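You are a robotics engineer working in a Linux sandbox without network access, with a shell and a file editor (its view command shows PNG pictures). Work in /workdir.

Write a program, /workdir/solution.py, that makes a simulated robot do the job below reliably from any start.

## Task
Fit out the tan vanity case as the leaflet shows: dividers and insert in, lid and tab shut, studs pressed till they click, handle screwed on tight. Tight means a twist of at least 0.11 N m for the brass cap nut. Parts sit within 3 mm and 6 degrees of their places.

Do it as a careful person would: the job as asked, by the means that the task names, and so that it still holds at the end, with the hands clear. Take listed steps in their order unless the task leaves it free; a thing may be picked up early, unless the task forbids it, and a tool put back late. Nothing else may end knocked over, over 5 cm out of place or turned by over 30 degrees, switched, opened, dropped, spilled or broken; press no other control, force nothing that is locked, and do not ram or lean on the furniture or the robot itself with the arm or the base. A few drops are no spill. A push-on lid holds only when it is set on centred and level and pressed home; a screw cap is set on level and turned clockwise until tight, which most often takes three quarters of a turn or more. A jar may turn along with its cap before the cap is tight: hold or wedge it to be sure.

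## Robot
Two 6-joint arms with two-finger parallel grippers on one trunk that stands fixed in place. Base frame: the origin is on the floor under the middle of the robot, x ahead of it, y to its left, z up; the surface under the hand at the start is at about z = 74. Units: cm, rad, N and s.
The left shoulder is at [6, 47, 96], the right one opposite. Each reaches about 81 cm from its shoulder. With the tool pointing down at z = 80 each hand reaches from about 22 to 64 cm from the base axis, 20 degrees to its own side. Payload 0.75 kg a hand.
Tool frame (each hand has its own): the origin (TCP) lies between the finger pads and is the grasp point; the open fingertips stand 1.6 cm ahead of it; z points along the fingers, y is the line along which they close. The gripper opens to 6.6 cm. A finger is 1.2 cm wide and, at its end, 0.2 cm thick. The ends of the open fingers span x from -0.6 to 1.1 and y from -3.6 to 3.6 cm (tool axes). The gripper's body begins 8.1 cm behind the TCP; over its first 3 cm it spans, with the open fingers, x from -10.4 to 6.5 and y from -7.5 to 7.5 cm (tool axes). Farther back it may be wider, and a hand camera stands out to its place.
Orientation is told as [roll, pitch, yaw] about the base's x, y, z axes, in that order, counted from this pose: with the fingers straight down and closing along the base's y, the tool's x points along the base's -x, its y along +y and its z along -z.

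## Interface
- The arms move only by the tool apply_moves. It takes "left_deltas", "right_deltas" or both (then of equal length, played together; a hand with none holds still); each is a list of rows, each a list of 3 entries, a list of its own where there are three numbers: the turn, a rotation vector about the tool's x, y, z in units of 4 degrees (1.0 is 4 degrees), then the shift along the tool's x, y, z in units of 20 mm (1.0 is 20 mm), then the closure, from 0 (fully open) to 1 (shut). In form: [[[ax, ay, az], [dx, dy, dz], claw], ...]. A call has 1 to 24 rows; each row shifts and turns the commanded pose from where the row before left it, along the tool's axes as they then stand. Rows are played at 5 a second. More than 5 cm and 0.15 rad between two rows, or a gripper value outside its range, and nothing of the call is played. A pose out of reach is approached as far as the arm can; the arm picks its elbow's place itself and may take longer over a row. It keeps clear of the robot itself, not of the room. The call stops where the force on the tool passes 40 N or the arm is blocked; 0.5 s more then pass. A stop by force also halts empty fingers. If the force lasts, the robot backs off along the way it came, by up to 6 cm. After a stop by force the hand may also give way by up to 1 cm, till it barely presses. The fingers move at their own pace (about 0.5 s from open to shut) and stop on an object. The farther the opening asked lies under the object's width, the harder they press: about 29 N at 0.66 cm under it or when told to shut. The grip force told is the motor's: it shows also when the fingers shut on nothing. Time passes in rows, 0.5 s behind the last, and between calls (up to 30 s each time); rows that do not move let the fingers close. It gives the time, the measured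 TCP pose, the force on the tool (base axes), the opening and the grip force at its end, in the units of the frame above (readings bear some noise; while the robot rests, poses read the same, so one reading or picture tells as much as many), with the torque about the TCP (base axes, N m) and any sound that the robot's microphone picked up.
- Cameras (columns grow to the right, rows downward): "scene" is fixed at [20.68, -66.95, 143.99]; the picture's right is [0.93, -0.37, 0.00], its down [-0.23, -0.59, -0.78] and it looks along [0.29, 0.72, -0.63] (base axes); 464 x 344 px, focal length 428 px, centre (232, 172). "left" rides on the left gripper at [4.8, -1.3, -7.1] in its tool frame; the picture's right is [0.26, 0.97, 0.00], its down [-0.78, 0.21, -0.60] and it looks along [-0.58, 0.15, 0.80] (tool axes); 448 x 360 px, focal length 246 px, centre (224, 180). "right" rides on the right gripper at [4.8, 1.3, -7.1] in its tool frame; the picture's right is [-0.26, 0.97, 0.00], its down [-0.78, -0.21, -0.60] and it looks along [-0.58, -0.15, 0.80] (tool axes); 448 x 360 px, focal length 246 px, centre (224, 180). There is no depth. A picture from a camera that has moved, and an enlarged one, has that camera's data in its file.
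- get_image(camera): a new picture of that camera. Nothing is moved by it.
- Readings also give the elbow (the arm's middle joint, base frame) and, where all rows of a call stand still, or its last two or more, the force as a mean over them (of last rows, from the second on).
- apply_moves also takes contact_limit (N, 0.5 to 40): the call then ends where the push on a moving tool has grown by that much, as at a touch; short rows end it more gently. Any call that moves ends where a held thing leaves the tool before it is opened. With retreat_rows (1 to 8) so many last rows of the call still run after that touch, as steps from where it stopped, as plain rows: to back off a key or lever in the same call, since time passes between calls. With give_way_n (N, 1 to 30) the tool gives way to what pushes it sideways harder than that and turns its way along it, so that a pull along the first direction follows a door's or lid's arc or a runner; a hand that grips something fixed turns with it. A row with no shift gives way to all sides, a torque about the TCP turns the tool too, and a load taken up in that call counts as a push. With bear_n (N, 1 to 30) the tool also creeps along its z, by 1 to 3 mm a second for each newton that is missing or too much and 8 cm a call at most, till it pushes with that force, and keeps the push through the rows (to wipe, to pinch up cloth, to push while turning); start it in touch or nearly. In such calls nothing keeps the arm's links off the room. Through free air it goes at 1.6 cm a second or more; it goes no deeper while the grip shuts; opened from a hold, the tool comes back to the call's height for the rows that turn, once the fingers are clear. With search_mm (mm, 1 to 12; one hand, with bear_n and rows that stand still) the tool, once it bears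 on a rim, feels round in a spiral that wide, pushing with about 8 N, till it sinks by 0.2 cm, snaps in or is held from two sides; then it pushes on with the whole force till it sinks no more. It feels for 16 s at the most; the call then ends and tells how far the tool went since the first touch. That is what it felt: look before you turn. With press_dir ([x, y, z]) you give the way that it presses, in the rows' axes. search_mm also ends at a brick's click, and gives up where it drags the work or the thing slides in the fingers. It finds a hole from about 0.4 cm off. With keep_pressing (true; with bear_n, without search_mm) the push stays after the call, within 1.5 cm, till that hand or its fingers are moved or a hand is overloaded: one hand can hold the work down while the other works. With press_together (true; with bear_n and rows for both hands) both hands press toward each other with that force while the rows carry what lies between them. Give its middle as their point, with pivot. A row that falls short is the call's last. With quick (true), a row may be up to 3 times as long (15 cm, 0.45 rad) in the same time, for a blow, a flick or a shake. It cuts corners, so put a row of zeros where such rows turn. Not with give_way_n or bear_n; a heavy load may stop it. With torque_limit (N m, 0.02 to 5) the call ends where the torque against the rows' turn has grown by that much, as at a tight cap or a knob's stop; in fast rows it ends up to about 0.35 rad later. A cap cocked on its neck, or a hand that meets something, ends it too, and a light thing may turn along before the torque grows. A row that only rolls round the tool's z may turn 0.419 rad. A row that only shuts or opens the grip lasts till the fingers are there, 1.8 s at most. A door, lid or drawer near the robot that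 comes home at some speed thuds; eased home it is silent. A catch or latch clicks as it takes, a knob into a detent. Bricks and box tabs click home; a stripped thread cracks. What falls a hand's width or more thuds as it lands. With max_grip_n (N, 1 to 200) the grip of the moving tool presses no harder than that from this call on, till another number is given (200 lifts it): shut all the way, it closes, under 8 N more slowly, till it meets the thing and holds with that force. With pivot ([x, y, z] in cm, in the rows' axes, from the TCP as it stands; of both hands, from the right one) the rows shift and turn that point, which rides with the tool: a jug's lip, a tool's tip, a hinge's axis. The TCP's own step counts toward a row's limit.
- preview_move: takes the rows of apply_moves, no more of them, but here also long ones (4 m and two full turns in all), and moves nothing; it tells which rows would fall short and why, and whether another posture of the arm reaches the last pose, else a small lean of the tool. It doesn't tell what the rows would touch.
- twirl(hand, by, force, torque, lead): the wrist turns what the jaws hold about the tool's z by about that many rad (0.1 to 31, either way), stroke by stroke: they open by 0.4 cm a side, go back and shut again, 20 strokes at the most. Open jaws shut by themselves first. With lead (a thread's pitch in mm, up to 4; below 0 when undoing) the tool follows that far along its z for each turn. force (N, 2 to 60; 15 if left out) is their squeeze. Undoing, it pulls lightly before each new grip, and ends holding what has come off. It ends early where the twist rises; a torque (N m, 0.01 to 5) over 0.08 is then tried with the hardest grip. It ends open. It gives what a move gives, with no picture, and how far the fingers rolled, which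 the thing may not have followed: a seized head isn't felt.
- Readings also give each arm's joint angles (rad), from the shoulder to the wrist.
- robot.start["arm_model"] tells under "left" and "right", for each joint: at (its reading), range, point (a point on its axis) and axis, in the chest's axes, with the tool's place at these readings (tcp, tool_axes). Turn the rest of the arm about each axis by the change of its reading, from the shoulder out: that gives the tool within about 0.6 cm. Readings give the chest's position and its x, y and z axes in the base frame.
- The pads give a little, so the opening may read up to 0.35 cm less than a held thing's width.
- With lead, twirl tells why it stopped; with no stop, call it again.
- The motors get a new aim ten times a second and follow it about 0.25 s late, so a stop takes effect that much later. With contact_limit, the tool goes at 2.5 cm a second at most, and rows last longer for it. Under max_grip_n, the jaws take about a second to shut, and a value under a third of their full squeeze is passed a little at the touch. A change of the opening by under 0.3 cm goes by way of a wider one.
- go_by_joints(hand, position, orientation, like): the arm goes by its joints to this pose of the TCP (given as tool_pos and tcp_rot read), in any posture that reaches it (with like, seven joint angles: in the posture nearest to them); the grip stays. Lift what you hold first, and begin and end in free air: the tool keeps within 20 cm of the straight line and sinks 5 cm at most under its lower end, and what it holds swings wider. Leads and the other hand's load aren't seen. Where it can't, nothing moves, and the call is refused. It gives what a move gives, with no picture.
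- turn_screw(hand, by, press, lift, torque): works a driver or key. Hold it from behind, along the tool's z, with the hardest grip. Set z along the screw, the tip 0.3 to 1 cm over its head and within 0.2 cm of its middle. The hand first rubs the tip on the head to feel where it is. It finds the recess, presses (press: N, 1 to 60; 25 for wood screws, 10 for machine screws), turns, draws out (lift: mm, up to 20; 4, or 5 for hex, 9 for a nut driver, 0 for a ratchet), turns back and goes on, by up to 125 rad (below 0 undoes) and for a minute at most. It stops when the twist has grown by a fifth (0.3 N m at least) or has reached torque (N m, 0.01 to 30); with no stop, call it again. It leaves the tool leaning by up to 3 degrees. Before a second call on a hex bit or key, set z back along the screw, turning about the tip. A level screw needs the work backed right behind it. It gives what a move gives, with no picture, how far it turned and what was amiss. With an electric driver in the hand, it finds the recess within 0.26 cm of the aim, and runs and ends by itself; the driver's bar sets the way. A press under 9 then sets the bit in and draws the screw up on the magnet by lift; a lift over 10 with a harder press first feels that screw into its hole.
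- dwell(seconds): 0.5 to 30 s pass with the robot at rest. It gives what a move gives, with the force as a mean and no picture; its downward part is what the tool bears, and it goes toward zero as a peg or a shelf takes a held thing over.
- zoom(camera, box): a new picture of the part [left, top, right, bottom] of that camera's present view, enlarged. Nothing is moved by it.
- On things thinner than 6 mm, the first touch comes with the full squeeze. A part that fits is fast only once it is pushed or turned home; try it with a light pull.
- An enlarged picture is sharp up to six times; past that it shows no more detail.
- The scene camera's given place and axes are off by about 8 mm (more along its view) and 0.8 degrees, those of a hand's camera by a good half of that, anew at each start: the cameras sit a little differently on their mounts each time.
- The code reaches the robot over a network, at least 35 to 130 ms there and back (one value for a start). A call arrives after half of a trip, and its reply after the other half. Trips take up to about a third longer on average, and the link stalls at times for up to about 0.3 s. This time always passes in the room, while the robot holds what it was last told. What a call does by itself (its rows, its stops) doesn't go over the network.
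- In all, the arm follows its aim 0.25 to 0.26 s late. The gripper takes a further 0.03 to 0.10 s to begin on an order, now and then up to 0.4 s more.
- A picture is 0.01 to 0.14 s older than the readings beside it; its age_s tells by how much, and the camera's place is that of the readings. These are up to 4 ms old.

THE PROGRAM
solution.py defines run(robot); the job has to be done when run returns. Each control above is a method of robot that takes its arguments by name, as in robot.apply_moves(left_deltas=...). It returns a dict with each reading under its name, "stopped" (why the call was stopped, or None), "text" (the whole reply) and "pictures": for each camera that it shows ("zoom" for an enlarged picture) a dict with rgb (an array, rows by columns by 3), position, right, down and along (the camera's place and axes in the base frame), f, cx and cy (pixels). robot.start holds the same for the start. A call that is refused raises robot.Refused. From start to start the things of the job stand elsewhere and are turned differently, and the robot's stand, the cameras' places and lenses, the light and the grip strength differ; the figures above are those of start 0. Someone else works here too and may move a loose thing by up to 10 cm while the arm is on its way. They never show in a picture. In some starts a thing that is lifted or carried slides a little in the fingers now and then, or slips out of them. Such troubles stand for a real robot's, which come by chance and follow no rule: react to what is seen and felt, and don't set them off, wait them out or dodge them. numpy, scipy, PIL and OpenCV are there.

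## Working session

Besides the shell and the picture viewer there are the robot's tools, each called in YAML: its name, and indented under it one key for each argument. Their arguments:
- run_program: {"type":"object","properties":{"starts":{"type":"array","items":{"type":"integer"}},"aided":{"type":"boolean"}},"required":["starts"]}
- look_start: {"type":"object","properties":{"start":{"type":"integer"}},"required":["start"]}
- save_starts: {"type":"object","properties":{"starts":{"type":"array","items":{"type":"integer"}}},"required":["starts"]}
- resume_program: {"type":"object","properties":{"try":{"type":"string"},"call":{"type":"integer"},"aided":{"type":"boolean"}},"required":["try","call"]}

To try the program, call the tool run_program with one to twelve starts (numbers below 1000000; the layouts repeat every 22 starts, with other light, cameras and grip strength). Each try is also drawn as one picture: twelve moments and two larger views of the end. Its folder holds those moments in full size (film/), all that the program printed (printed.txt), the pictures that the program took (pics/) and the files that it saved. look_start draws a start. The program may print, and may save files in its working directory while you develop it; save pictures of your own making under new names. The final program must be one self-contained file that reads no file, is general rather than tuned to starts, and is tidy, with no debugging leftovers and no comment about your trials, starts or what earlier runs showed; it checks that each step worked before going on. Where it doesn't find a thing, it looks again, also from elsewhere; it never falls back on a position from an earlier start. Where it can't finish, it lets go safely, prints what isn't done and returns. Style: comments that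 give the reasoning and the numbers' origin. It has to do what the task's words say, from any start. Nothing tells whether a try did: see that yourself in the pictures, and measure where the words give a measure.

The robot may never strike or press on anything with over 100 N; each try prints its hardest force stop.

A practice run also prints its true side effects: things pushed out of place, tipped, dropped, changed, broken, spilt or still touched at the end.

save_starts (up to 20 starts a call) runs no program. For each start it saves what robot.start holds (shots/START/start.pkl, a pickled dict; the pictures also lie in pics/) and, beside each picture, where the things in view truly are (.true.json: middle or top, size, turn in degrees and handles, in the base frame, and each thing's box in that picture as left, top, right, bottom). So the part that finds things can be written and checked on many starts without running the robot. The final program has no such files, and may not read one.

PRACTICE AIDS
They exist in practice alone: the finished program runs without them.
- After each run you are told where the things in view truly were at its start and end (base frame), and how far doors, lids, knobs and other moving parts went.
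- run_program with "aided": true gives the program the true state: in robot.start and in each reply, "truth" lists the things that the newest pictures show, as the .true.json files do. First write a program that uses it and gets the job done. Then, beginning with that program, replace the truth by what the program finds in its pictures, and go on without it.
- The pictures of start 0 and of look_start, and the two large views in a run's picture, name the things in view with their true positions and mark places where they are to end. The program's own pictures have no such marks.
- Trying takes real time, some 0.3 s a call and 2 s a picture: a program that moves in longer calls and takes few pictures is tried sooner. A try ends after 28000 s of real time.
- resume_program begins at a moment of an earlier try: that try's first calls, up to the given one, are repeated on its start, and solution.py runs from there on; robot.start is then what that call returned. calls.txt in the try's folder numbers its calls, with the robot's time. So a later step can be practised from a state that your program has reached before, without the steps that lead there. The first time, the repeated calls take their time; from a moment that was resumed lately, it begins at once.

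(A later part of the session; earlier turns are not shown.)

```bash
cd /workdir; cat src/70_hands*
```

```text
# ---------------------------------------------------------------- taking hold and setting down

def pinches(places, headings, tilts, depth):
    """Fingertip poses in a part's frame that pinch it at places, with their tilts (degrees) about the line
    along which the fingers close. The tips go depth beyond the place; less when tilted, as a corner dips."""
    rows = list(itertools.product(places, headings, tilts))
    poses = [pose(rz(heading * DEG) @ ry(tilt * DEG) @ DOWN, place)
             @ shift(z=depth - 0.25 * abs(np.sin(tilt * DEG)) * (not 50 < abs(tilt) < 110))
             for place, heading, tilt in rows]
    return np.array(poses)


ALL_ROUND = range(0, 360, 30)
SLANTS = (0, -10, 10, -20, 20, -30, 30, -40, 40)
ANY_SLANT = SLANTS + tuple(s * tilt for s in (-1, 1) for tilt in (45, 55, 65, 90, 115, 130, 140, 150, 170))
# For each part: its width between the fingers and the ways to pinch it. Dividers are held a little off
# their middle: the long one has its notch there, and the short one then shows its end to the camera.
GRIPS = {
    LONG: (0.4, pinches([(x, 0, 3.3) for x in (-1.2, 1.2)], (0, 180), SLANTS, 0.5)),
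    SHORT: (0.4, np.vstack([pinches([(-s, 0, 3.3)], [90 - 90 * s], SLANTS, 0.5) for s in (-1, 1)])),
    INSERT: (1.32, pinches([(0, y, 1.9) for y in (0, -1.3, 1.3)], (90, 270), SLANTS, 0.6)),
    HANDLE: (1.52, pinches([(0, 0, 2.65)], (0, 180), SLANTS, 0.55)),
    STUD: (1.38, pinches([(0, 0, 1.1)], ALL_ROUND, ANY_SLANT, 0.25)),
    COLLAR: (2.8, pinches([(0, 0, 0.42)], ALL_ROUND, SLANTS + (-48, 48), 0.25)),
    # A nut that is to be spun must sit on the last joint's axis, which misses the fingertips' middle.
    NUT: (1.76, np.vstack([pinches([(0, 0, 0.7)], ALL_ROUND, [0], 0.35) @ shift(0.28),
                           pinches([(0, 0, 0.7)], ALL_ROUND, ANY_SLANT[1:], 0.45)])),
}
# Trials for a held part: how far it has sunk and swung, the spreads of both, and a handicap.
HOLD_TRIALS = [(0, 0, 0.08, 0.02, 0), (0, 0, 0.4, 0.03, 0.04), (0, 0, 0.4, 0.2, 0.08), (0.7, 0, 0.4, 0.1, 0.07),
               (0.2, -0.6, 0.3, 0.2, 0.12), (0.2, 0.6, 0.3, 0.2, 0.12)]
# The leans at which a tipped part may be let go, and their costs. A nut or collar rights itself from a good lean;
# a stud on its pin does not. Beyond 114 degrees a stud rolls onto its head.
LEANS = {STUD: {0: 0, 90: 9, 105: 10, 165: 45}, NUT: {0: 0, 12: 0.5, 22: 1.5, 90: 9}, COLLAR: {0: 0, 20: 1}}
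HOVER = 3.5                           # how far the fingertips stand back before they close in, and after


def likenesses(kind):
    """The turns that leave a part as it is."""
    return pose(rz(np.array(ALL_ROUND if kind in BRASSES else [0, 180]) * DEG))


def resting(kind, lean):
    """The pose of a part that touches the ground under it, tipped by so many degrees."""
    return pose(ry(lean * DEG), -(kind.corners @ ry(lean * DEG)[2]).min() * UP)


def from_above(T):
    """Whether the fingers point well down, with both tips at about the same height."""
    return (T[..., 2, 2] < -0.55) & (abs(T[..., 2, 1]) < 0.3)


def turned_to(T, way):
    """The pose of a round part, turned about its axis till its y points as nearly as can be a given way."""
    x, y, _ = way @ T[:3, :3]
    return T @ pose(rz(np.arctan2(-x, y)))


class Handler(Watcher):
    """Picks parts up, carries them and sets them down."""

    def visit(self, arm, T, opening, things, rise):
        """The effort of having the fingertips at each pose T, of coming in along the fingers and of rising."""
        cost = self.bench.effort(arm, T, opening, things)
        for aside in (T @ shift(z=-HOVER), shift(z=rise) @ T):
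            able = np.isfinite(cost)
            cost[able] += self.bench.effort(arm, aside[able], opening, things) / 2 if able.any() else 0
        return cost

    def grips(self, arm, part, things):
        """The best ways to take hold of a part as it lies: costs, poses in its frame, and openings."""
        kind = kind_of(part)
        if kind is COLLAR and part.T[2, 2] < 0:
            part.T = part.T @ pose(rx(np.pi), 2 * COLLAR.middle)
        if kind in BRASSES and 0.2 < tilt_of(part.T) < 2.9:
            part.T = turned_to(part.T, np.cross(UP, part.T[:3, 2]))
        width, G = GRIPS[kind]
        if kind in (STUD, NUT) and abs(part.T[2, 2]) < 0.4:           # on its side, it can also be pinched askew
            middle = shift(*kind.pieces[0].middle)
            G = np.vstack([middle @ pose(rx(skew * DEG)) @ inv(middle) @ G for skew in (0, 25, -25, 48, -48)])
        G = G[from_above(part.T @ G)]
        rise = 3.0 if kind in STOOD else 2.0
        wide, narrow = [self.visit(arm, part.T @ G, width + room, things, rise) for room in (1.8, 0.7)]
        cost = np.minimum(wide, narrow + 0.7) + (tilt_of(part.T @ G @ pose(DOWN)) / 0.6) ** 2 + 6 * abs(G[:, 2, 1])
        for T in self.failed_grips:
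            cost += 8 * (norm(gap_between(T, part.T @ G) * [1, 1, 1, 3, 3, 3]) < 2) if len(G) else 0
        best = np.argsort(cost)[:min(np.isfinite(cost).sum(), 48)]
        return cost[best], G[best], width + np.where(wide < narrow + 0.7, 1.8, 0.7)[best]

    def plan(self, arm, part, targets, extra=0.0, things=None, most_tilt=np.pi):
        """The easiest way for an arm to bring a part to one of the target poses, each with an extra
        cost: its cost, the grip, the opening and the target."""
        cost, G, openings = self.grips(arm, part, self.bench.others(part))
        tilts = tilt_of(G @ pose(DOWN))
        keep = tilts < most_tilt
        if not keep.any() or not len(targets):
            return np.inf, None, None, None
        T = targets @ G[keep, None]
        rough = cost[keep, None] + np.where(from_above(T), (tilt_of(T @ pose(DOWN)) / 0.4) ** 2, np.inf) + extra
        pairs = np.unravel_index(np.argsort(rough + strain(arm.solve(T)), axis=None)[:300], rough.shape)
        total = rough[pairs] + self.visit(arm, T[pairs], GRIPS[kind_of(part)][0] + 0.8,
                                          self.bench.others(part) + (things or []), 2.5)
        grip, target = pairs[0][total.argmin()], pairs[1][total.argmin()]
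        return total.min(), G[keep][grip], openings[keep][grip], targets[target]

    def pick(self, arm, part, G, opening, width):
        """Take hold of a part. The last picture shows whether it is still where it was."""
        self.use(arm).opening = min(opening + 2.5, WIDEST)
        self.bench.go(arm, part.T @ G @ shift(z=-HOVER))
        before, view = part.T, snap(arm, (part.T @ G)[:3, 3], 5 * part.shape.radius + 2)
        quality = fit(part, [view], self.bench.things, [0.15, 0.15, 0.05, 0.01, 0.01, 0.01], 0.4)
        note("hover", round(quality, 2), gap_between(before, part.T) * [10, 10, 10, 57, 57, 57], part)
        if quality < max(0.25, part.quality / 2) or norm((part.T - before)[:3, 3]) > 0.45:
            raise Setback("the %s is not where it was" % NAMES[kind_of(part)])
        arm.grip(opening)
        arm.glide(part.T @ G @ shift(z=-0.5), 0.8)
        arm.settle(part.T @ G, 0.07, 5)
        gap = arm.grip(0)
        note("grip", gap)
        if not -0.4 < gap - width < 0.2 + 0.6 * abs(G[2, 1]) or gap < 0.12:       # the pads give by up to 0.35 cm
            self.failed_grips.append(part.T @ G)
            raise Setback("the fingers shut to %.2f cm, not on the %s" % (gap, NAMES[kind_of(part)]))
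        if part.shape in STOOD.values():
            self.bench.things.append(Thing(SEAT, part.T))
        # The closing fingers centre the part and square it to their faces.
        x, _, z, _, pitch, _ = gap_between(np.eye(4), inv(arm.tip()) @ part.T @ G)
        arm.load, arm.hold, part.shape = part, pose(ry(pitch), [x, 0, z]) @ inv(G), kind_of(part)

    def lift(self, arm, part, G, opening):
        self.pick(arm, part, G, opening, GRIPS[kind_of(part)][0])
        arm.glide(shift(z=3.0 if part.shape in STOOD else 2.0) @ arm.tip())

    def check_hold(self, arm, view):
        """Measure how the part sits in the fingers. It can slide along their faces and turn between them.
        The farther a trial strays from what was believed, the better it must fit the picture."""
        part, tip = arm.load, view.camera @ inv(arm.mount) @ arm.fingers
        start = turned_to(tip @ arm.hold, tip[:3, 1]) if part.shape in BRASSES else tip @ arm.hold
        across, results = abs(tip[:3, 1] @ start[:3, :3]) > 0.7, [(0.2, start)]
        for sunk, swung, slide, swing, handicap in HOLD_TRIALS:
            part.T = tip @ pose(ry(swung), sunk * UP) @ inv(tip) @ start
            spread = np.r_[np.where(across, 0.04, slide), np.where(across, swing, 0.012)]
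            if part.shape is INSERT:  # its roll looks the same all along, so the picture can't tell a shift that way
                spread[1] = 0.03
            results.append((fit(part, [view], self.bench.things, spread, 0.25 + slide) - handicap, part.T))
        _, part.T = max(results, key=lambda result: result[0])
        note("hold", np.array([r[0] for r in results[1:]]), gap_between(inv(tip) @ start, inv(tip) @ part.T)[[0, 2, 4]] * [10, 10, 57], part)
        arm.hold = inv(tip) @ part.T

    def let_go(self, arm):
        """Open a little and draw back along the fingers."""
        if arm.load:
            arm.load.T, arm.load = arm.tip() @ arm.hold, None
        arm.press(0, 2)               # so that a push that is left doesn't make the hand jump
        arm.grip(min(arm.gap + 1.0, WIDEST))
        arm.glide(arm.tip() @ shift(z=-HOVER), 0.7)

    def free_places(self, part, things):
        """Poses in which a part can be left on the bare table for the left hand, and their costs."""
        places = np.mgrid[20:60:2.0, -14:52:2.0, TABLE:TABLE + 1].reshape(3, -1).T
        kind = kind_of(part)
        T = pose(rz(np.arange(0, 1 if kind in BRASSES else 180, 30) * DEG), places[:, None]).reshape(-1, 4, 4)
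        cost = 2 * strain(self.left.solve(pose(DOWN, T[:, :3, 3] + UP))) + 0.03 * norm(T[:, :3, 3] - part.middle)
        skin = moved(T, kind.skin)
        room = np.min([self.bench.bareness(skin)] + [thing.distance(skin + up * UP, 6.0) + up / 6 for up in (0, 12)
                                                     for thing in self.bench.others(part) + things], (0, 2))
        cost += np.where(room > 1, 0.15 * (6 - np.minimum(room, 6)) ** 2, np.inf)
        return T, cost

    def relay(self, part, things=()):
        """Move a loose part to where the left hand can take it well, clear also of the further things. The hand
        can lean by 45 degrees either way, so a part on its side is stood up, and one on its head is laid down.
        Where there is no room for that, it is only moved."""
        kind, things = kind_of(part), list(things)
        places, costs = self.free_places(part, things)
        leans = LEANS[kind] if kind in LEANS and tilt_of(part.T) > 0.3 else {0: 0}
        plans = []
        for arm in self.arms:
            reach = np.maximum(norm((places[:, :3, 3] - arm.shoulder)[:, :2]) - 53, 0)
            best = np.argsort(costs + (reach / 5) ** 2)[:20 * len(leans):len(leans)]
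            targets, extras = [], []
            for lean, price in leans.items():
                T = (places[best, None] @ likenesses(kind)).reshape(-1, 4, 4)
                targets.append(T @ resting(kind, lean))
                extras.append(np.repeat(costs[best], len(T) // len(best)) + price)
                if lean > 45:         # there must be room for the slanting grip that comes next
                    rest, G = resting(kind, 90 * round(lean / 90)), GRIPS[kind][1]
                    G = G[from_above(rest @ G) & (abs(tilt_of(rest) - tilt_of(G @ pose(DOWN)) - 45 * DEG) < 0.1)]
                    extras[-1] += self.visit(self.left, T[:, None] @ rest @ G[:4], 3.0,
                                             self.bench.others(part) + things, 2.0).min(1)
            plans.append((arm, *self.plan(arm, part, np.vstack(targets), np.concatenate(extras), things)))
        arm, cost, G, opening, target = min(plans, key=lambda plan: plan[1])
        if np.isinf(cost):
            raise Setback("neither hand can take the %s" % NAMES[kind])
        note("relay", arm.name, cost, target[:3, 3], tilt_of(target) / DEG, tilt_of(G @ pose(DOWN)) / DEG)
        self.lift(arm, part, G, opening)
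        self.set_down(arm, target)
        part.troubles = 0

    def set_down(self, arm, target):
        self.bench.go(arm, shift(z=2.5) @ target @ inv(arm.hold))
        self.check_hold(arm, snap(arm, arm.tip()[:3, 3], 5 * arm.load.shape.radius))
        if arm.load.shape in BRASSES:
            target = turned_to(target, (arm.tip() @ arm.hold)[:3, 1])
        T = target @ inv(arm.hold)
        arm.glide(shift(z=0.5) @ T)
        arm.dip(T, 0.1)
        self.let_go(arm)

    def put_aside(self, arm):
        """Stand what a hand holds on the bare table."""
        places, costs = self.free_places(arm.load, [])
        best = np.argsort(costs)[:30]
        T = places[best, None] @ likenesses(arm.load.shape)
        cost = self.visit(arm, T @ inv(arm.hold), arm.gap + 1, self.bench.others(arm.load), 2.5) + costs[best, None]
        self.set_down(arm, T.reshape(-1, 4, 4)[cost.argmin()])

    def fetch(self, kind, seats, most_tilt=np.pi):
        """Get a part into the left hand, held so that it can be brought to one of the poses in the case."""
        for patience in (5, 9, 16, 30):                 # an awkward grip is put up with if relaying didn't help
            part = self.locate(kind)
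            cost, G, opening, _ = self.plan(self.left, part, self.case.T @ seats, most_tilt=most_tilt)
            note("fetch", cost, G is not None and tilt_of(G @ pose(DOWN)) / DEG)
            if cost < patience + 12 * (kind not in BRASSES) + 30 * (kind in STOOD):      # dividers can't stand alone
                return self.lift(self.left, part, G, opening)
            self.relay(part)
        raise Setback("the %s can't be taken as it must be held" % NAMES[kind])
```

```bash
cd /workdir; cat src/80_job*; cat tools/top.py
```

```text
# ---------------------------------------------------------------- the job

FLOOR, RIBS = 0.5, 5.0                # heights in the case: of its floor, and of the tops of the grooves' ribs
SEATS = {LONG: FLOOR, SHORT: FLOOR, INSERT: FLOOR + 4.4, STUD: LID_TOP - 0.6, COLLAR: LID_TOP,
         HANDLE: LID_TOP + 0.7, NUT: LID_TOP + 1.1}
# Dividers are let go once their grooves guide them, before the hand meets the lid or the other divider.
RELEASES = {LONG: RIBS - 1.2, SHORT: FLOOR + 0.9, INSERT: SEATS[INSERT]}
# A pin or post finds its hole from about 1 mm off. After two misses the next tries are made that far aside.
PROBES = [(0, 0), (0, 0)] + [(0.11 * np.cos(a), 0.11 * np.sin(a)) for a in np.array([0, 180, 90, 270]) * DEG]
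THREAD, PITCH = 12 * np.pi, 0.1 / (2 * np.pi)       # a nut reaches its seat after six turns of 1 mm
# Twists in N m. A nut that runs free reads 0.02, and readings scatter by as much again, so TIGHT makes sure of the
# 0.11 asked for. FIRM is aimed at; not far beyond it the fingers slip.
TIGHT, FIRM = 0.15, 0.2


class Job(CaseHandler):
    """The leaflet's steps."""

    def look_down(self):
        """Views past the held part, by which its hold is measured."""
        arm = self.left
        views = [snap(arm)]
        if arm.load.shape in BRASSES:
            views.append(snap(arm, moved(arm.tip(), [(0.5, 0, 0.5)])[0], 7))
        self.check_hold(arm, views[-1])
        return views

    def hover(self, seats, height, aside=0.0):
        """Bring the held part over the easiest of its seats in the case. With the hand standing aside,
        the camera sees past the part. Measures part and case, and returns that seat."""
        arm, part = self.left, self.left.load
        for _ in range(2):
            low = self.case.T @ seats @ inv(arm.hold)
            high = shift(z=height) @ low @ shift(-aside)
            cost = sum(self.bench.effort(arm, T, arm.gap + 1, self.bench.others(part)) for T in (low, high))
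            cost += 0.2 * np.nan_to_num(abs(arm.solve(high) - arm.q).max(1))
            if np.isinf(cost.min()):
                self.put_aside(arm)
                raise Setback("the %s can't be brought to its place as it was held" % NAMES[part.shape])
            self.bench.go(arm, high[cost.argmin()])
            seat, views = seats[cost.argmin()], self.look_down()
            # The insert fills the whole picture; for it, the last look at the case must do.
            if part.shape is INSERT or self.case_shows(views, [0.15, 0.15, 0.04, 0.002, 0.002, 0.008], 0.4):
                return turned_to(seat, (inv(self.case.T) @ part.T)[:3, 1]) if part.shape in BRASSES else seat
            self.find_case()
        raise Setback("the case doesn't show where it should")

    def held_height(self):
        """How high in the case the held part's underside is."""
        return (inv(self.case.T) @ self.left.tip() @ self.left.hold)[2, 3]

    def work_down(self, stops, wiggle):
        """Lead the held part through poses in the case, circling by wiggle so that it slips off an edge.
        Each mm that it lags behind costs 1.5 N, so that is checked after each cm. Tells whether it arrived."""
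        arm = self.left
        stops = [arm.tip() @ arm.hold] + [self.case.T @ stop for stop in stops]
        T = np.vstack([between(a, b, 0.25)[1:] for a, b in zip(stops, stops[1:])])
        angle = 1.3 * np.arange(len(T) - 1)
        T[:-1, :2, 3] += wiggle * np.c_[np.cos(angle), np.sin(angle)]
        path = arm.solve(T @ inv(arm.hold))
        if np.isnan(path).any():
            raise Setback("out of the left arm's reach")
        for piece in np.array_split(path, -(-len(path) // 4)):
            arm.play(arm.aims_along(piece, 0.3, fine=True))
            lag = (arm.tip() - arm.tip(piece[-1]))[2, 3]
            if lag > 0.55:
                arm.press(0, 2)
                break
        note("worked", lag, gap_between(stops[-1], arm.tip() @ arm.hold) * [10, 10, 10, 57, 57, 57], arm.reply["left_force"])
        return lag < 0.4

    def offset(self, part, seat):
        """Look how a part sits: how far its middle is from where it belongs, and how far it is turned."""
        views = self.bench.inspect(self.use(self.left), part, 2, 24 if part.shape.radius > 2 else 14)
        if not self.case_shows(views):
            relative = inv(self.case.T) @ part.T
            self.find_case()
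            part.T = self.case.T @ relative
            views = self.bench.inspect(self.left, part, 2, 20)
        trials = [Thing(part.shape, T) for T in between(self.case.T @ seat, part.T, 0.8)]
        for trial in trials:
            trial.quality = fit(trial, views, self.bench.others(part), [0.15, 0.15, 0.4, 0.04, 0.04, 0.02], 0.5)
        best = max(trials, key=lambda trial: trial.quality + 0.05 * (trial is trials[0]))
        part.T, part.quality = best.T, best.quality
        error = inv(self.case.T @ seat) @ part.T
        way = moved(error, [part.shape.middle])[0] - part.shape.middle
        note("sits", np.array([t.quality for t in trials]), way * 10, tilt_of(error) / DEG, part)
        if part.quality < (0.18 if part.shape is NUT else 0.28):      # a seated nut's sides mirror the leather
            self.bench.things.remove(part)
            self.missed[part.shape], self.placed = self.case.middle, None
            raise Setback("the %s is not in its place" % NAMES[part.shape])
        return way, tilt_of(error)

    def push_home(self, place, force):
        """Press with shut fingertips on a place in the case."""
        arm = self.left
        ways = pose(rx(np.array([0, 8, 15]) * DEG), place)[:, None, None] @ PLUMB
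        T = self.easiest(shift(z=0.5) @ ways.reshape(-1, 1, 4, 4), 0, self.bench.others(*self.loose(*NAMES)) + [self.case])[0]
        arm.opening = 0
        self.bench.go(arm, T @ shift(z=-HOVER - max(RIM - place[2], 0)))
        arm.glide(T, 0.8)
        arm.settle(T, 0.06)
        arm.glide(shift(z=-0.8) @ T, 0.3)
        arm.press(force)
        note("pushed", moved(inv(self.case.T), [arm.tip()[:3, 3]]) - place)
        arm.glide(T @ shift(z=-HOVER - max(RIM - place[2], 0)), 1.0)

    def place(self, seat):
        """Note that the held part is at its seat, and no longer goes with the hand."""
        arm = self.left
        self.placed, arm.load.T, arm.load = (arm.load, seat), arm.tip() @ arm.hold, None

    def accept(self, force=0):
        """Make sure that the part just placed sits right. One that stands proud is pressed home, and so is a stud
        that has not been heard to snap in, or has popped out again."""
        part, seat = self.placed
        for attempt in range(4):
            way, lean = self.offset(part, seat)
            fast = part.shape is not STUD or self.left.heard.rfind("snap") > self.left.heard.rfind("pop") or attempt == 3
            if norm(way) < 0.22 and lean < 5 * DEG and fast:          # the task allows 3 mm and 6 degrees
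                self.fitted[part], self.placed = seat, None
                return self.put_case(self.case.T)
            if not force or attempt == 3 or norm(way[:2]) > 0.35 or lean > 12 * DEG:
                self.placed = None
                raise Setback("the %s doesn't sit in its place" % NAMES[part.shape])
            top = [1.0 * (part.shape is LONG), 0, part.shape.corners[:, 2].max()]
            self.push_home(moved(inv(self.case.T) @ part.T, [top])[0], force + 3 * attempt)

    def lower_inside(self, kind):
        """Lower a divider or the insert into the case. It has only a millimetre or two to spare, so it goes in
        askew: one end dips in well clear of the wall and is laid against it, and then the other end can't catch."""
        arm = self.left
        # Holding the long divider, the hand's rail would meet the open lid, so it leans away from it.
        lowest = pose(rx(4 * DEG * (kind is LONG)), RELEASES[kind] * UP)
        seats = lowest @ pose(rz(np.pi / 2 * (kind is SHORT))) @ likenesses(kind)
        if not arm.load:
            self.fetch(kind, seats)
        low = self.hover(seats, RIM + 1.8 - RELEASES[kind])
        seat = shift(z=RIM - RELEASES[kind]) @ low
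        side = np.array([1.0, 1.0 * (kind is INSERT), 0])             # the end or corner that leads, in the part
        side *= np.sign((seat[:3, :3] @ side)[1] - 1e-6) * -1         # toward the front: the hand tips from the lid
        askew = seat @ pose(turn(0.5 * np.cross(UP, side / kind.corners.max(0))))
        dip = 0.5 * abs(side).sum()
        side[1] *= 1.4                # across the case, the insert's place in the fingers is known less well
        start = self.case.T @ shift(z=dip + 0.4) @ askew @ shift(*-0.25 * side) @ inv(arm.hold)
        arm.glide(start)
        arm.settle(start, 0.08)
        entry = [shift(z=dip - 0.6) @ askew @ shift(*aside * side) for aside in (-0.25, 0.2)]
        going = self.work_down(entry + [shift(z=-0.7) @ seat @ shift(*0.16 * side), shift(z=-1.3) @ seat], 0)
        self.look_down()
        # The hand steadies itself just over the ribs, where a divider must find its grooves.
        for height in [RIBS + 0.3, RIBS - 1.2] * (kind in STOOD) + [RELEASES[kind]] * (kind is not LONG):
            stop = shift(z=height - RIM) @ seat
            going = going and (self.work_down([stop], 0) or self.work_down([stop], 0.25))
            if going and height > RIBS:
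                arm.settle(self.case.T @ stop @ inv(arm.hold), 0.08, 3)
        self.look_down()
        underside = moved(inv(self.case.T) @ arm.load.T, kind.corners[kind.corners[:, 2] < 0.01])
        if underside[:, 2].max() > (RIM - 0.7 if kind is INSERT else RIBS - 0.2):
            arm.glide(shift(z=RIM + 2.5 - self.held_height()) @ arm.tip())
            raise Setback("the %s caught on the way in" % NAMES[kind])
        self.place(shift(z=SEATS[kind]) @ inv(lowest) @ low)
        self.let_go(arm)

    def fit_inside(self, kind, again):
        if not self.placed:
            if again:
                if self.left.load and kind is INSERT:   # it blocks the camera's view
                    self.put_aside(self.left)
                self.find_case()
            self.lower_inside(kind)
        self.accept(8)

    def mate(self, at, entry, sure):
        """Start the held part on a post or in a hole, whose mouth it meets at the height entry. It has
        found it if it sinks by sure. Sliding about would drag the case along, so the hand pecks.
        Returns the part's seat."""
        arm, kind = self.left, self.left.load.shape
        for probe in PROBES:
            seat = self.hover(shift(*at, entry) @ likenesses(kind), 1.5, 1.2 * (kind is not HANDLE))
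            T = shift(*probe) @ self.case.T @ seat @ inv(arm.hold)
            arm.play(arm.aims_along(arm.line(shift(z=0.5) @ T, shift(z=1.2) @ T), 0.5, fine=True))
            arm.heard = ""
            arm.dip(T, sure + 0.47)
            note("peck", self.held_height() - entry, gap_between(T, arm.tip()) * [10, 10, 10, 57, 57, 57], arm.reply["left_force"])
            if "snap" in arm.heard or self.held_height() < entry - sure:
                return pose(seat[:3, :3], (*at, SEATS[kind]))
            arm.glide(shift(z=1.5) @ T)
        raise Setback("the %s did not find its place" % NAMES[kind])

    def fit_stud(self, at, again):
        arm = self.left
        if not self.placed:
            if not arm.load:
                self.fetch(STUD, shift(*at, LID_TOP) @ likenesses(STUD), 50 * DEG)
            seat = self.mate(at, LID_TOP, 0.28)
            for force in (8, 15):
                if "snap" not in arm.heard:
                    arm.press(force)
                    note("press", force, self.held_height() - SEATS[STUD], arm.reply["left_force"])
            self.place(seat)
            self.let_go(arm)
        self.accept(18)

    def fit_on_posts(self, kind, at, again):
        """Slip a collar over a post, or the handle over both."""
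        if not self.placed:
            if not self.left.load:
                self.fetch(kind, shift(*at, SEATS[kind] + 0.5) @ likenesses(kind))
            seat = self.mate(at, POST_TOP, 0.3)
            if not self.work_down([shift(z=0.1) @ seat], 0):
                self.work_down([shift(z=0.1) @ seat], 0.2)
            self.place(seat)
            self.let_go(self.left)
        self.accept()

    def nut_grip(self, axis, heading):
        """Where the fingertips hold a nut on its post: near its foot, and with the last joint's axis through it."""
        height = SEATS[NUT] + 0.5 + PITCH * max(THREAD - self.wound, 0)
        return pose(rz(heading) @ DOWN, moved(self.case.T, [(*axis, height)])[0]) @ shift(0.3)

    def regrip_nut(self, axis, q6):
        """Open, turn the last joint back to q6 and take the nut again."""
        arm = self.left
        arm.press(0, 1)
        arm.grip(2.6)
        arm.spin(q6 - arm.q[5], 0.41)
        arm.settle(self.nut_grip(axis, yaw_of(arm.tip() @ pose(DOWN))), 0.07, 4)
        if not 1.35 < arm.grip(0) < 1.95:
            raise Setback("the fingers missed the cap nut")

    def tighten(self):
        """Turn the nut on in small steps till it resists firmly, and tell the greatest mean of three readings of
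        its twist. The case would turn along at about 0.17 N m, so the hand bears down on it."""
        arm, twists = self.left, [0, 0]
        arm.press(8)
        while len(twists) < 10 and np.mean(twists[-3:]) < FIRM:
            arm.spin(-0.07, 0.08)
            twists.append(arm.reply["left_torque"] @ -arm.command[:3, 2])
        note("twists", 8, np.array(twists[2:]), arm.gap, arm.reply["left_force"])
        return np.convolve(twists, np.ones(3) / 3).max()

    def screw_down(self, at):
        """Run the held nut down its post, stroke by stroke, and tighten it. Lowering the last joint's angle turns
        it clockwise."""
        arm, twists = self.left, []
        for _ in range(22):
            if self.wound < THREAD - 0.4:
                before = arm.q[5]
                arm.spin(-np.clip(THREAD + 0.1 - self.wound, 0.1, max(before + 2.75, 0.1)), 0.4, torque_limit=0.08)
                self.wound += before - arm.q[5]
                note("stroke", self.wound, arm.gap, arm.reply["left_torque"], moved(inv(self.case.T), [arm.tip()[:3, 3]]))
            elif (felt := self.tighten()) < TIGHT / 2:
                self.wound -= 1       # it still runs free, so it has not followed all the turns
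            else:
                twists.append(felt)
                if felt > FIRM or len(twists) > 2 and max(twists) > TIGHT:
                    return
                if len(twists) > 3:
                    break
            self.regrip_nut(at, 2.75 if self.wound < THREAD - 0.4 else max(arm.q[5], -1.5))
        raise Setback("the cap nut did not get tight")

    def fit_nut(self, at, again):
        arm = self.left
        if self.placed:
            way, lean = self.offset(*self.placed)
            if norm(way[:2]) > 0.3 or lean > 10 * DEG:
                self.placed = None
                raise Setback("the cap nut is not on its post")
            T = self.easiest(inv(self.case.T) @ self.nut_grip(at, np.arange(6.0))[:, None], 2.6, [self.case])[0]
            arm.opening = 2.6
            self.bench.go(arm, T @ shift(z=-HOVER))
            arm.glide(T)
            self.regrip_nut(at, 2.75)
        else:
            if not arm.load:
                self.fetch(NUT, shift(*at, POST_TOP) @ likenesses(NUT), 1 * DEG)
            self.place(self.mate(at, POST_TOP, 0.15))
            self.wound = 0
        try:
            self.screw_down(at)
        finally:
            self.let_go(arm)
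        self.accept()

    def recover(self):
        """After a setback, free any hand that holds nothing, or nothing that it can go on with."""
        for arm in self.arms:
            part = arm.load
            if part is self.case:
                self.lower_case()
            elif part and arm.gap < GRIPS[part.shape][0] - (0.28 if part.shape in STOOD else 0.5):
                self.bench.things.remove(part)
                self.missed[part.shape], arm.load = arm.tip()[:3, 3], None
            elif not part and self.bench.distance(arm.tip()[None, :3, 3], self.bench.things) < 1.5:
                self.let_go(arm)

    def empty_hands(self):
        """Leave whatever a hand holds on the table, and take both hands clear."""
        self.recover()
        for arm in self.arms:
            if arm.load:
                self.put_aside(arm)
        for arm in self.arms:
            self.use(arm)

    def steps(self):
        yield "the survey", lambda again: self.survey()
        yield "standing the case within reach", lambda again: self.bring_case()
        for kind in (LONG, SHORT, INSERT):
            yield "the " + NAMES[kind], partial(self.fit_inside, kind)
        yield "the lid", self.shut_lid
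        yield "the tab", self.shut_tab
        for number, at in enumerate(HOLES, 1):
            yield "stud %d" % number, partial(self.fit_stud, at)
        for number, at in enumerate(POSTS, 1):
            yield "collar %d" % number, partial(self.fit_on_posts, COLLAR, at)
        yield "the handle", partial(self.fit_on_posts, HANDLE, (0, 0))
        for number, at in enumerate(POSTS, 1):
            yield "cap nut %d" % number, partial(self.fit_nut, at)

    def attempt(self, name, step, tries=4):
        for number in range(tries):
            try:
                if number:
                    self.recover()
                step(again=number > 0)
                return True
            except Setback as setback:
                print("%s: %s" % (name, setback))
        return False


def run(robot):
    job = Job(robot)
    steps = list(job.steps())
    while steps and job.attempt(*steps[0]):
        del steps[0]
    job.attempt("clearing the hands", lambda again: job.empty_hands())
    print("Not done: " + ", ".join(name for name, _ in steps) if steps else "The case is fitted out.")
# planner test: toppled brass parts at random places near where parts lay
from dev import *
K=int(os.environ['K']); rng=np.random.default_rng(K); kind={'S':STUD,'N':NUT,'C':COLLAR}[os.environ.get('KIND','S')]; res=[]; t0=time.time()
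for s in [23,24,26,27,28,29,30,31,32,33][K::2]:
    r='032_start%d'%s; n=[n for n,l in notes(r,'=====') if 'stud 1' in l][0]; J=state(r,n); J.failed_grips=[]; P=[p.middle for p in J.loose(kind) if p.quality>.55]
    for trial in range(int(os.environ.get('N',12))):
        while 1:
            c=P[rng.integers(len(P))]+rz(rng.uniform(0,7))[0]*rng.uniform(4,10); c[2]=75
            if c[0]>19 and J.bench.height(c[None])[0]<=1 and J.bench.distance(c[None]+UP*J.bench.height(c[None]),J.bench.things)>.8 and Thing(BULK,J.case.T).distance(c[None])>.8: break
        lean=rng.choice({STUD:[90,90,163,180],NUT:[0,88],COLLAR:[0]}[kind]); p=Thing(kind,pose(rz(rng.uniform(0,7)),[*c[:2],74+np.ceil(J.bench.height(c[None])[0])])@resting(kind,lean)); J.bench.things.append(p); ev=[]; T0=p.T
        lib.note=lambda *a:ev.append('%s%.0f>%.0f'%(a[1][0],a[2],a[4]) if a[0]=='relay' else '%.0f'%a[1])
        J.locate=lambda k:p; J.lift=lambda arm,part,G,o:ev.append('x'*int(abs(G[2,1])>.1))
        def sd(arm,T):
            l=tilt_of(T)/DEG; p.T=pose(rz(np.arctan2(T[1,2],T[0,2])),[*T[:2,3],74])@resting(kind,0 if l<45 else 90 if l<115 else 163)
        J.set_down=sd
        try: J.fetch(kind,shift(*(HOLES[trial%4] if kind is STUD else POSTS[trial%2]),LID_TOP+2*(kind is not STUD))@likenesses(kind),(1 if kind is NUT else 50)*DEG); res.append(sum('>' in e for e in ev))
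        except Setback as e: res.append(-1); print(s,c[:2].round(1),lean,T0[:2,2].round(1),'d',[round(float(norm((c-a.shoulder)[:2]))) for a in J.arms],'case',Thing(BULK,J.case.T).distance(c[None],9).round(1),'bare',J.bench.bareness(c[None]).round(1),' '.join(ev))
        J.bench.things.remove(p)
print(np.bincount(np.array(res)+1),time.time()-t0)
```

```bash
cd /workdir; cat src/65_sight*; cat tools/fake.py; cat build/harness.py
```

```text
# ---------------------------------------------------------------- keeping track of things

# Where the left hand takes its first pictures: x, y, heading, pitch and roll. They cover its half of the
# table from all sides and work every joint, which the calibration needs. The right hand mirrors them.
TOUR = [(30, 30, -20, 0, 0), (28, 38, 20, 10, 0), (40, 45, -30, 15, 10), (48, 42, -100, 10, 0), (50, 32, -140, 15, 0),
        (50, 20, -90, 5, 20), (47, 15, -160, 0, 0), (40, 15, -120, 10, 0), (36, 22, -70, 20, -15), (22, 25, -30, 10, 0),
        (22, 10, 0, 10, -10), (30, 8, -50, 0, 0), (44, 14, -20, 10, -25), (40, 0, 80, 10, -20), (30, -2, 50, 0, -10),
        (25, 0, 20, 15, 0), (34, 18, 60, 15, 0), (30, 40, 0, 0, 0)]
ALOFT = TABLE + 28                    # fingertips this high clear the open lid's tab by 5 cm
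LOW_ROOM = np.c_[ROOM[:, :2], [TABLE - 1, TABLE + 7]]
SEEN = 0.35                           # a thing that is there shows over half of its edges, a wrong guess a fifth
STILL = [0.3, 0.3, 0.08, 0.003, 0.003, 0.03]        # spread of a thing that stands on the table


def tour_stops(arm):
    s = np.sign(arm.shoulder[1])
    x, y, heading, pitch, roll = np.transpose(TOUR)
    R = rz(s * heading * DEG) @ ry(pitch * DEG) @ rx(s * roll * DEG) @ DOWN
    stops = arm.solve(pose(R, np.c_[x, s * y, np.full(len(x), ALOFT)]))
    return stops[~np.isnan(stops[:, 0])]


def kind_of(thing):
    return next((divider for divider, stood in STOOD.items() if thing.shape is stood), thing.shape)


class Watcher:
    """Finds the things of the job and keeps track of them."""

    def __init__(self, robot):
        self.arms = self.left, self.right = Arm(robot, "left"), Arm(robot, "right")
        self.bench, self.case, self.spots = Bench(), None, None
        self.fitted = {}              # the parts that are in place, with their poses in the case
        self.placed = None            # a part and its seat, from when it is let go there till it is found to sit
        self.foreign = []             # brassy things that a close look showed not to be of the kit
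        self.failed_grips = []        # fingertip poses at which the fingers did not get hold
        self.missed = {}              # for each kind of part, where one was last lost from sight

    def use(self, arm):
        """Only one arm works at a time; the other waits where its tour ends."""
        idle = self.right if arm is self.left else self.left
        rest = tour_stops(idle)[-1]
        if abs(idle.q - rest).max() > 0.15:
            idle.follow(self.bench.route(idle, rest))
        return arm

    def tour(self):
        """Pictures of the whole table, from above all that stands on it."""
        views = []
        for arm in self.arms:
            rise = max(ALOFT - arm.tip()[2, 3], 0) / arm.reach(arm.q)
            arm.follow(np.array([arm.q + rise * LIFT, tour_stops(arm)[-1]]))
        for arm in self.arms[::-1]:
            arm.opening = arm.opening if arm.load else WIDEST
            for q in tour_stops(arm):
                arm.follow(q[None])
                views.append(snap(arm))
        return views

    def survey(self):
        views = self.tour()
        for arm in self.arms:
            arm.white = table_colour([view for view in views if view.arm is arm])
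        self.spots = calibrate(self.arms, views)
        self.take_stock(views)

    def take_stock(self, views):
        things = self.bench.things = []
        for shape in (OPEN, INSERT, HANDLE, STOOD[LONG], STOOD[SHORT]):
            things += filter(None, [find([shape], views, things, ROOM if shape is OPEN else LOW_ROOM, (0,))])
        if not things or things[0].shape is not OPEN:
            raise Setback("the case was not found")
        self.case = things[0]
        self.level(views)
        self.bench.chart(views, self.spots)
        self.count_brass(views, LOW_ROOM)
        self.level(views)
        self.bench.chart(views, self.spots)

    def level(self, views):
        """Pictures alone can't tell the height and tilt of the whole scene. What stands upright on the
        table, on the stand's 6 mm base or on the 1 cm board does; the arms' footings are set by that."""
        sure = [thing for thing in self.bench.things if thing.quality > 0.5 and tilt_of(thing.T) < 0.1] + [self.case]
        feet = np.array([moved(thing.T, [thing.shape.corners.min(0) * UP])[0] for thing in sure]) - TABLE * UP
        middle, plane = feet.mean(0) * [1, 1, 0] + TABLE * UP, np.zeros(3)
        A = np.c_[np.ones(len(feet)), feet[:, 1] - middle[1], middle[0] - feet[:, 0]]
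        brass = np.array([thing.shape in BRASSES for thing in sure])
        miss, weight = feet[:, 2], 1.0 * ~brass
        for _ in range(5):
            plane += np.linalg.solve(A.T @ (A * weight[:, None]) + np.diag([0.01, 30, 30]), A.T @ (weight * miss))
            miss = feet[:, 2] - A @ plane
            miss -= brass & (miss > 0.5)
            weight = 1 / (1 + (miss / 0.1) ** 2) ** 2
        note("level", plane * [1, 1e3, 1e3], miss)
        fix = shift(*middle) @ twist(-np.r_[0, 0, plane, 0]) @ shift(*-middle)
        self.spots = moved(fix, self.spots)
        for arm in self.arms:
            arm.base = fix @ arm.base
        for view in views:
            view.camera = fix @ view.camera
        for thing in self.bench.things:
            thing.T = fix @ thing.T
        self.put_case(self.case.T)

    def loose(self, *kinds):
        return [thing for thing in self.bench.others(*self.fitted, *self.foreign) if kind_of(thing) in kinds]

    def may_lie_at(self, spot):
        """A loose part rests on something. What is brassy on the case, other than on top of its shut lid, is
        one of the case's own fittings."""
        x, y, z = moved(inv(self.case.T), [spot])[0]
        if abs(x) < 9 and abs(y) < 5.5 or z > 3 and self.case.distance(spot[None]) < 2:
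            return LID_TOP < z < LID_TOP + 5 and self.case.shape is not OPEN
        return min([z - 1] + [thing.distance(spot[None])[0] for thing in self.bench.things]) < 1.8

    def count_brass(self, views, box):
        """List anew the loose brass parts within a box."""
        old = [part for part in self.loose(*BRASSES)
               if inside(part.middle, box) and best_views(views, part.middle, self.bench.others(part))]
        things, tried = self.bench.others(*old), []
        self.bench.things = things
        for _ in range(2):            # of two parts that touch, the second shows once the first is known
            for spot in [*filter(self.may_lie_at, brass_spots(views, things, box))][:16] + [p.middle for p in old]:
                if all(norm(spot - other) > 1.2 for other in tried) and all(t.distance(spot[None]) > 0.2 for t in things):
                    tried.append(spot)
                    rivals = [part for part in old if norm(part.middle - spot) < 1.2 and part not in things]
                    part = identify(spot, best_views(views, spot, things), things, rivals)
                    part.troubles = max([0] + [rival.troubles for rival in rivals])
                    # Within tall clutter it may be a picture on a leaflet, so it must fit better.
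                    least = 0.3 if self.bench.height(spot[None]) < 6 else 0.55
                    if part.quality > least and all(thing.distance(part.middle[None]) > 0.2 for thing in things):
                        things.append(part)

    def put_case(self, T):
        """Note where the case is. It stands level, and takes along what is fitted."""
        self.case.T = pose(rz(yaw_of(T)), [*T[:2, 3], np.clip(T[2, 3], TABLE - 0.2, TABLE + 0.2)])
        for part, seat in self.fitted.items():
            part.T = self.case.T @ seat

    def case_shows(self, views, spread=STILL, reach=0.6):
        """Correct the case's pose by some views, unless it is not where it was."""
        before = self.case.T
        quality = fit(self.case, views, self.bench.things, spread, reach)
        note("case", round(quality, 2), gap_between(before, self.case.T) * [10, 10, 10, 57, 57, 57], self.case)
        self.put_case(self.case.T if quality > SEEN else before)
        return quality > SEEN

    def glimpse(self, thing, count=2, width=None):
        """Views of a thing, or none if no arm gets any. The left arm, which does the fitting, takes them unless the
        thing is beyond its easy reach."""
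        spans = [norm((thing.middle - arm.shoulder)[:2]) for arm in self.arms]
        for arm in [self.left] if self.left.load else self.arms[::1 if spans[0] < max(62, spans[1]) else -1]:
            try:
                return self.bench.inspect(self.use(arm), thing, count, width)
            except Setback as setback:
                print("looking: %s" % setback)
        return []

    def look_round(self, place):
        """Views and a box in which to search for something that is gone from a place."""
        place = np.r_[place[:2], TABLE + 2]
        return self.glimpse(Thing(INSERT, shift(*place)), 4, 60), np.c_[around(place, 22)[:, :2], ROOM[:, 2]]

    def find_case(self):
        """Measure where the case is. If it is gone, search nearby and then all over."""
        looks = [lambda: self.look_round(self.case.middle)] + [lambda: (self.tour(), ROOM)] * (not self.left.load)
        while not self.case_shows(self.bench.inspect(self.use(self.left), self.case)):
            if not looks:
                raise Setback("the case was not found again")
            views, box = looks.pop(0)()
            found = find([self.case.shape], views, self.bench.others(self.case, *self.fitted), box, (0,))
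            if found:
                # Once shut it looks much the same from behind, but a shove doesn't turn it right round.
                behind = self.case.shape is not OPEN and found.T[:2, 0] @ self.case.T[:2, 0] < 0
                self.put_case(found.T @ pose(rz(np.pi * behind)))

    def confirm(self, part):
        """Look closely at a loose part. Returns it as it is now, or None if no such part is there."""
        kind, place, others = kind_of(part), part.middle, self.bench.others(part)
        part.troubles += 1            # counts against it if it has to be looked at again
        views, trusted = self.glimpse(part), part.quality > 0.45
        lean = 0.03 if tilt_of(part.T) < 0.1 else 0.15
        part.quality = fit(part, views, others, [0.3, 0.3, 0.2, lean, lean, 0.05], 0.6)
        note("confirm", round(part.quality, 2), part)
        if kind is STUD or kind in BRASSES and (part.quality < 0.55 or lean > 0.1):
            self.count_brass(views, around(place, 3.0))
            there = sorted((other for other in self.loose(*BRASSES) if norm(other.middle - place) < 3),
                           key=lambda other: norm(other.middle - place))
            note("there", [round(other.quality, 2) for other in there], *there)
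            self.foreign += [other for other in there if other.quality < SEEN + 0.02]
            part = next((other for other in there if other.shape is kind and other not in self.foreign), None)
        elif part.quality < SEEN:
            self.bench.things, part = others, None
        if part is None and trusted:
            self.missed[kind] = place
        return part

    def search(self, kind, views, box):
        box = np.minimum(box, [999, 999, TABLE + 15])
        if kind in BRASSES:
            self.count_brass(views, box)
        else:
            shapes = [kind, STOOD[kind]] if kind in STOOD else [kind]
            self.bench.things += filter(None, [find(shapes, views, self.bench.things, box)])

    def locate(self, kind):
        """A loose part of a kind, freshly measured."""
        def merit(part):
            # One that strayed onto the case is in the way. One that has given trouble waits, as does one that
            # seems to lie on its side: other brass things pass for that most easily.
            astray = part.middle[2] > TABLE + 4 and self.case.distance(part.middle[None])[0] < 2.5
            return (min(part.quality, 0.55) - 0.002 * norm(part.middle - self.left.shoulder) + 0.5 * astray
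                    - 0.1 * part.troubles - 0.15 * (0.3 < tilt_of(part.T) < 2.8))

        toured = False
        for _ in range(12):
            if kind in self.missed:
                self.search(kind, *self.look_round(self.missed.pop(kind)))
            if self.loose(kind):
                part = self.confirm(max(self.loose(kind), key=merit))
                if part:
                    return part
            elif toured:
                break
            else:
                self.search(kind, self.tour(), ROOM)
                toured = True
        self.foreign = []             # one of them may have been misjudged
        raise Setback("no loose %s was found" % NAMES[kind])
# kinematic stand-in with believing "perception": catches coding errors and planner dead ends. usage: fake.py ckfile... ; env V=1 for notes
from dev import *
import harness, traceback
class Fake:
    class Refused(Exception): pass
    def __init__(s,J,start):
        s.J,s.start,s.t,s.n=J,start,0,0; s.r=dict(J.left.reply); s.r.update({k:v for k,v in J.right.reply.items() if k.startswith('right')}); s.cmd={a.name:a.command.copy() for a in J.arms}; s.q={a.name:a.q.copy() for a in J.arms}; s.gap={a.name:a.gap for a in J.arms}; s.shut={a.name:False for a in J.arms}; s.turned=0
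        for a in J.arms: a.robot=s
    def apply_moves(s,**k):
        s.n+=1; s.r['stopped']=None; s.r['text']=''
        for A in s.J.arms:
            h=A.name
            if h+'_deltas' not in k: continue
            assert 1<=len(k[h+'_deltas'])<=24
            for a,t,c in k[h+'_deltas']:
                assert norm(t)*2<=5 and norm(a)*4*DEG<=(0.15 if any(a[:2]) or any(t) else .419) and 0<=c<=1,(a,t,c)
                s.cmd[h]=s.cmd[h]@pose(turn(np.array(a)*4*DEG),np.array(t)*2); q=A.unchain(s.cmd[h]); assert not np.isnan(q).any()
                assert abs(q-s.q[h]).max()<1.5,('jump',q,s.q[h])
                s.q[h]=np.clip(s.q[h],2*q-A.aim_for(q,np.ones(6)),2*q-A.aim_for(q,-np.ones(6))); s.t+=.2
                if 'torque_limit' in k:
                    s.turned+=abs(a[2])*4*DEG
                    if s.turned>37.8: s.turned=0; s.r['stopped']='torque'; s.cmd[h]=A.chain(s.q[h])[2]; break
            tip=A.tip(s.q[h])[:3,3]
            if c<1: s.gap[h]=6.6*(1-c)
            elif not s.shut[h]:
                t=min((t for t in s.J.bench.things if t.shape is not SEAT),key=lambda t:t.distance(tip[None])[0]-.9*(t.shape is NUT))
                s.gap[h]=2.9 if k.get('max_grip_n',200)<50 else 0 if len(k[h+'_deltas'])>1 else (1.4 if tip[2]>86 else .5) if t is s.J.case else GRIPS[kind_of(t)][0]-.1
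            s.shut[h]=c==1
            T=A.chain(s.q[h])[2]; s.r.update({h+'_tool_pos':T[:3,3],h+'_tcp_rot':Rotation.from_matrix(T[:3,:3]@DOWN).as_euler('xyz'),h+'_joint angles':np.insert(s.q[h],2,0),h+'_opening':s.gap[h],h+'_torque':[0,0,.2]})
        s.t+=.65; s.r['time']=s.t; s.r['heard']='click snap'; return dict(s.r)
    def get_image(s,camera,box=None):
        A=s.J.arms[camera=='right']; C=A.chain(s.q[camera])[2]@A.told_mount; p=dict(s.start['pictures'][camera],right=C[:3,0],down=C[:3,1],along=C[:3,2],position=C[:3,3]); s.t+=.3
        return {'pictures':{camera:p,'zoom':p}}
    zoom=get_image
def believe(t,views,others,spread,reach=.5,hands=True):
    assert len(spread)==6 and len(views); c=J.case; ang=-turn_vector((inv(c.T)@t.T)[:3,:3])[0]; lid=LID_OPEN*(c.shape is OPEN)
    if t.shape is OPEN and c.shape is not OPEN: return .1
    if t.shape is BARE_LID: return .6-.2*abs(ang-lid)
    if t.shape is TAB: return .6-.2*abs((ang-lid-TAB_OPEN*(c.shape is not SHUT)+np.pi)%(2*np.pi)-np.pi)
    return .6
lib.fit=believe; lib.Watcher.count_brass=lambda s,v,b:None
L=harness.Log.__new__(harness.Log); L.truth=None; L.log=[0]; L.n0=L.t=0
for f in os.environ['CK'].split():
    J,start=undump(f); J.placed=None; F=Fake(J,start); ev=[]; t0=time.time()
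    lib.note=L.note if os.environ.get('V') else lambda *a:ev.append('%s%.0f'%(a[1][0],a[2]) if a[0]=='relay' else '%.0f'%a[1] if a[0]=='fetch' else '')
    for name,step in list(J.steps())[J.at:]:
        ev.append(name.split()[-1][:4] if name[:3]=='the' else name[:4])
        if not J.attempt(name,step,1):
            for a in J.arms: a.robot=None
            dump((J,start),'/workdir/tmp/fk_%s_%s.pkl'%(f.split('/')[-2].split('start')[1],name.replace(' ','')))
            for a in J.arms: a.robot=F
            J.attempt('hands',lambda again:J.empty_hands(),1)
    J.empty_hands(); print(f.split('/')[-2],' '.join(filter(None,ev)),'| %.0f s, cpu %.0f'%(F.t,time.time()-t0))
"""Development wrapper: logs calls, compares estimates with the truth, saves checkpoints."""
import pickle,sys,traceback,time,os
import numpy as np, lib
from lib import *
def _reg():
    r={k:v for k,v in vars(lib).items() if isinstance(v,lib.Shape)}; r.update({'STOOD%d'%i:v for i,v in enumerate(lib.STOOD.values())}); return r
def dump(o,f):
    ids={id(v):k for k,v in _reg().items()}
    class P(pickle.Pickler):
        def persistent_id(s,x): return 'robot' if isinstance(x,Log) else ids.get(id(x))
    with open(f,'wb') as h: P(h).dump(o)
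def undump(f,robot=None):
    r=_reg(); r['robot']=robot
    class U(pickle.Unpickler):
        def persistent_load(s,k): return r[k]
    return U(open(f,'rb')).load()
LET={STUD:'S',NUT:'N',COLLAR:'C',LONG:'Lo',SHORT:'Sh',INSERT:'In',HANDLE:'Ha',OPEN:'Ca',AJAR:'Ca',SHUT:'Ca'}
TRUE={'S':('corner stud',.85),'N':('cap nut',1),'C':('collar',.35),'Lo':('long divider',2.2),'Sh':('short divider',2.2),'In':('insert',1.3),'Ha':('leather handle',1.5),'Ca':('vanity case',3.9)}
class Log:
    def __init__(s, robot):
        s.robot = robot; s.start = robot.start; s.Refused = robot.Refused; s.n0=0
        s.log = [('start', {}, s.strip(robot.start))]; s.truth=robot.start.get('truth'); s.t=0
    def strip(s, r):
        r = dict(r); r['pictures'] = {k: {a: b for a, b in v.items() if a != 'rgb'} for k, v in r.get('pictures', {}).items()}
        return r
    def __getattr__(s, n):
        if n.startswith('__'): raise AttributeError(n)
        def f(**k):
            r = getattr(s.robot, n)(**k); s.log.append((n, k, s.strip(r))); s.truth=r.get('truth') or s.truth; s.t=r.get('time',s.t)
            if r.get('stopped') or r.get('heard'): s.note('!!',r.get('stopped') or '',r.get('heard') or '')
            return r
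        return f
    def fmt(s,a):
        if isinstance(a,lib.Thing):
            k=LET.get(kind_of(a),'?'); n,h=TRUE.get(k,('??',0)); c=moved(a.T,[[0,0,h]])[0]; o='%s%s y%.1f t%.0f'%(k,s.fmt(c),yaw_of(a.T)/DEG,tilt_of(a.T)/DEG)
            l=[t for t in s.truth or [] if t['name'].endswith(n)]
            if l:
                t=min(l,key=lambda t:norm(c-t['centre'])); o+=' (true %s y%s t%s)'%(s.fmt(np.array(t['centre'])),t.get('yaw',''),t.get('tilt',''))
            return o
        if isinstance(a,np.ndarray): return '['+' '.join(('%.2f'%x).rstrip('0').rstrip('.') for x in a.ravel())+']'
        return '%.2f'%a if isinstance(a,float) else str(a)
    def note(s,*a): print('#%d %.0fs'%(s.n0+len(s.log)-1,s.t),*map(s.fmt,a))
def main(robot,body):
    L=Log(robot); out=sys.stdout; sys.stdout=open('out.txt','w',buffering=1); lib.note=L.note
    def checkpoint(job,tag):
        n=L.n0+len(L.log)-1; dump((job,L.start),'ck_%04d.pkl'%n); L.note('=====',tag,'cpu %.0f'%time.process_time()); pickle.dump(L.log,open('log.pkl','wb'))
    lib.checkpoint=checkpoint
    ch=lib.Handler.check_hold
    def check_hold(job,arm,view):
        dump((view,job.bench.things,L.truth,job.case),'hold_%04d.pkl'%(L.n0+len(L.log)-1)); return ch(job,arm,view)
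    lib.Handler.check_hold=check_hold
    try: body(L)
    except Exception: print(traceback.format_exc()[-1800:])
    finally: L.note('end cpu %.0f'%time.process_time()); pickle.dump(L.log,open('log.pkl','wb')); sys.stdout=out
def resume(L,f):
    job,L.start=undump(f,L); L.n0=int(f[-8:-4]); return job
def job(robot,skip=(),only=None,ck=None,first=None,last=None,tries=3,go_on=True,pre=None,post=None):
    lib.cv2.setNumThreads(1)
    def body(L):
        if ck:
            f=ck
            if not isinstance(ck,str):   # several candidates: the one whose arm stands as this robot's
                q=np.array(robot.start['left_joint angles'])[JOINTS]; f=min(ck,key=lambda f:abs(undump('/workdir/runs/'+f)[0].left.q-q).max())
            J=resume(L,'/workdir/runs/'+f); k0=J.at if first is None else first
        else: J=lib.Job(L); k0=0
        if pre: pre(J)
        for k,(name,step) in enumerate(J.steps()):
            if k<k0 or k in skip or (last is not None and k>last): continue
            J.at=k
            if k: lib.checkpoint(J,'%d %s'%(k,name))
            if not J.attempt(name,step,tries):
                L.note('FAILED',name)
                if k in (0,1,5) or not go_on: break
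                if not J.attempt('hands',lambda again:J.empty_hands(),2): break
        J.at=99; lib.checkpoint(J,'end'); J.attempt('hands',lambda again:J.empty_hands(),2)
        if post: post(J,L)
    main(robot,body)

def leftovers(J,L):
    for k,p in enumerate(J.loose(*BRASSES)[:3]):
        if p in J.bench.things and p.middle[1]<-10 and tilt_of(p.T)>.5:
            views=J.bench.inspect(J.use(J.nearer(p.middle)),p); dump((views,J.bench.things,p,L.truth),'left_%d.pkl'%k)
```

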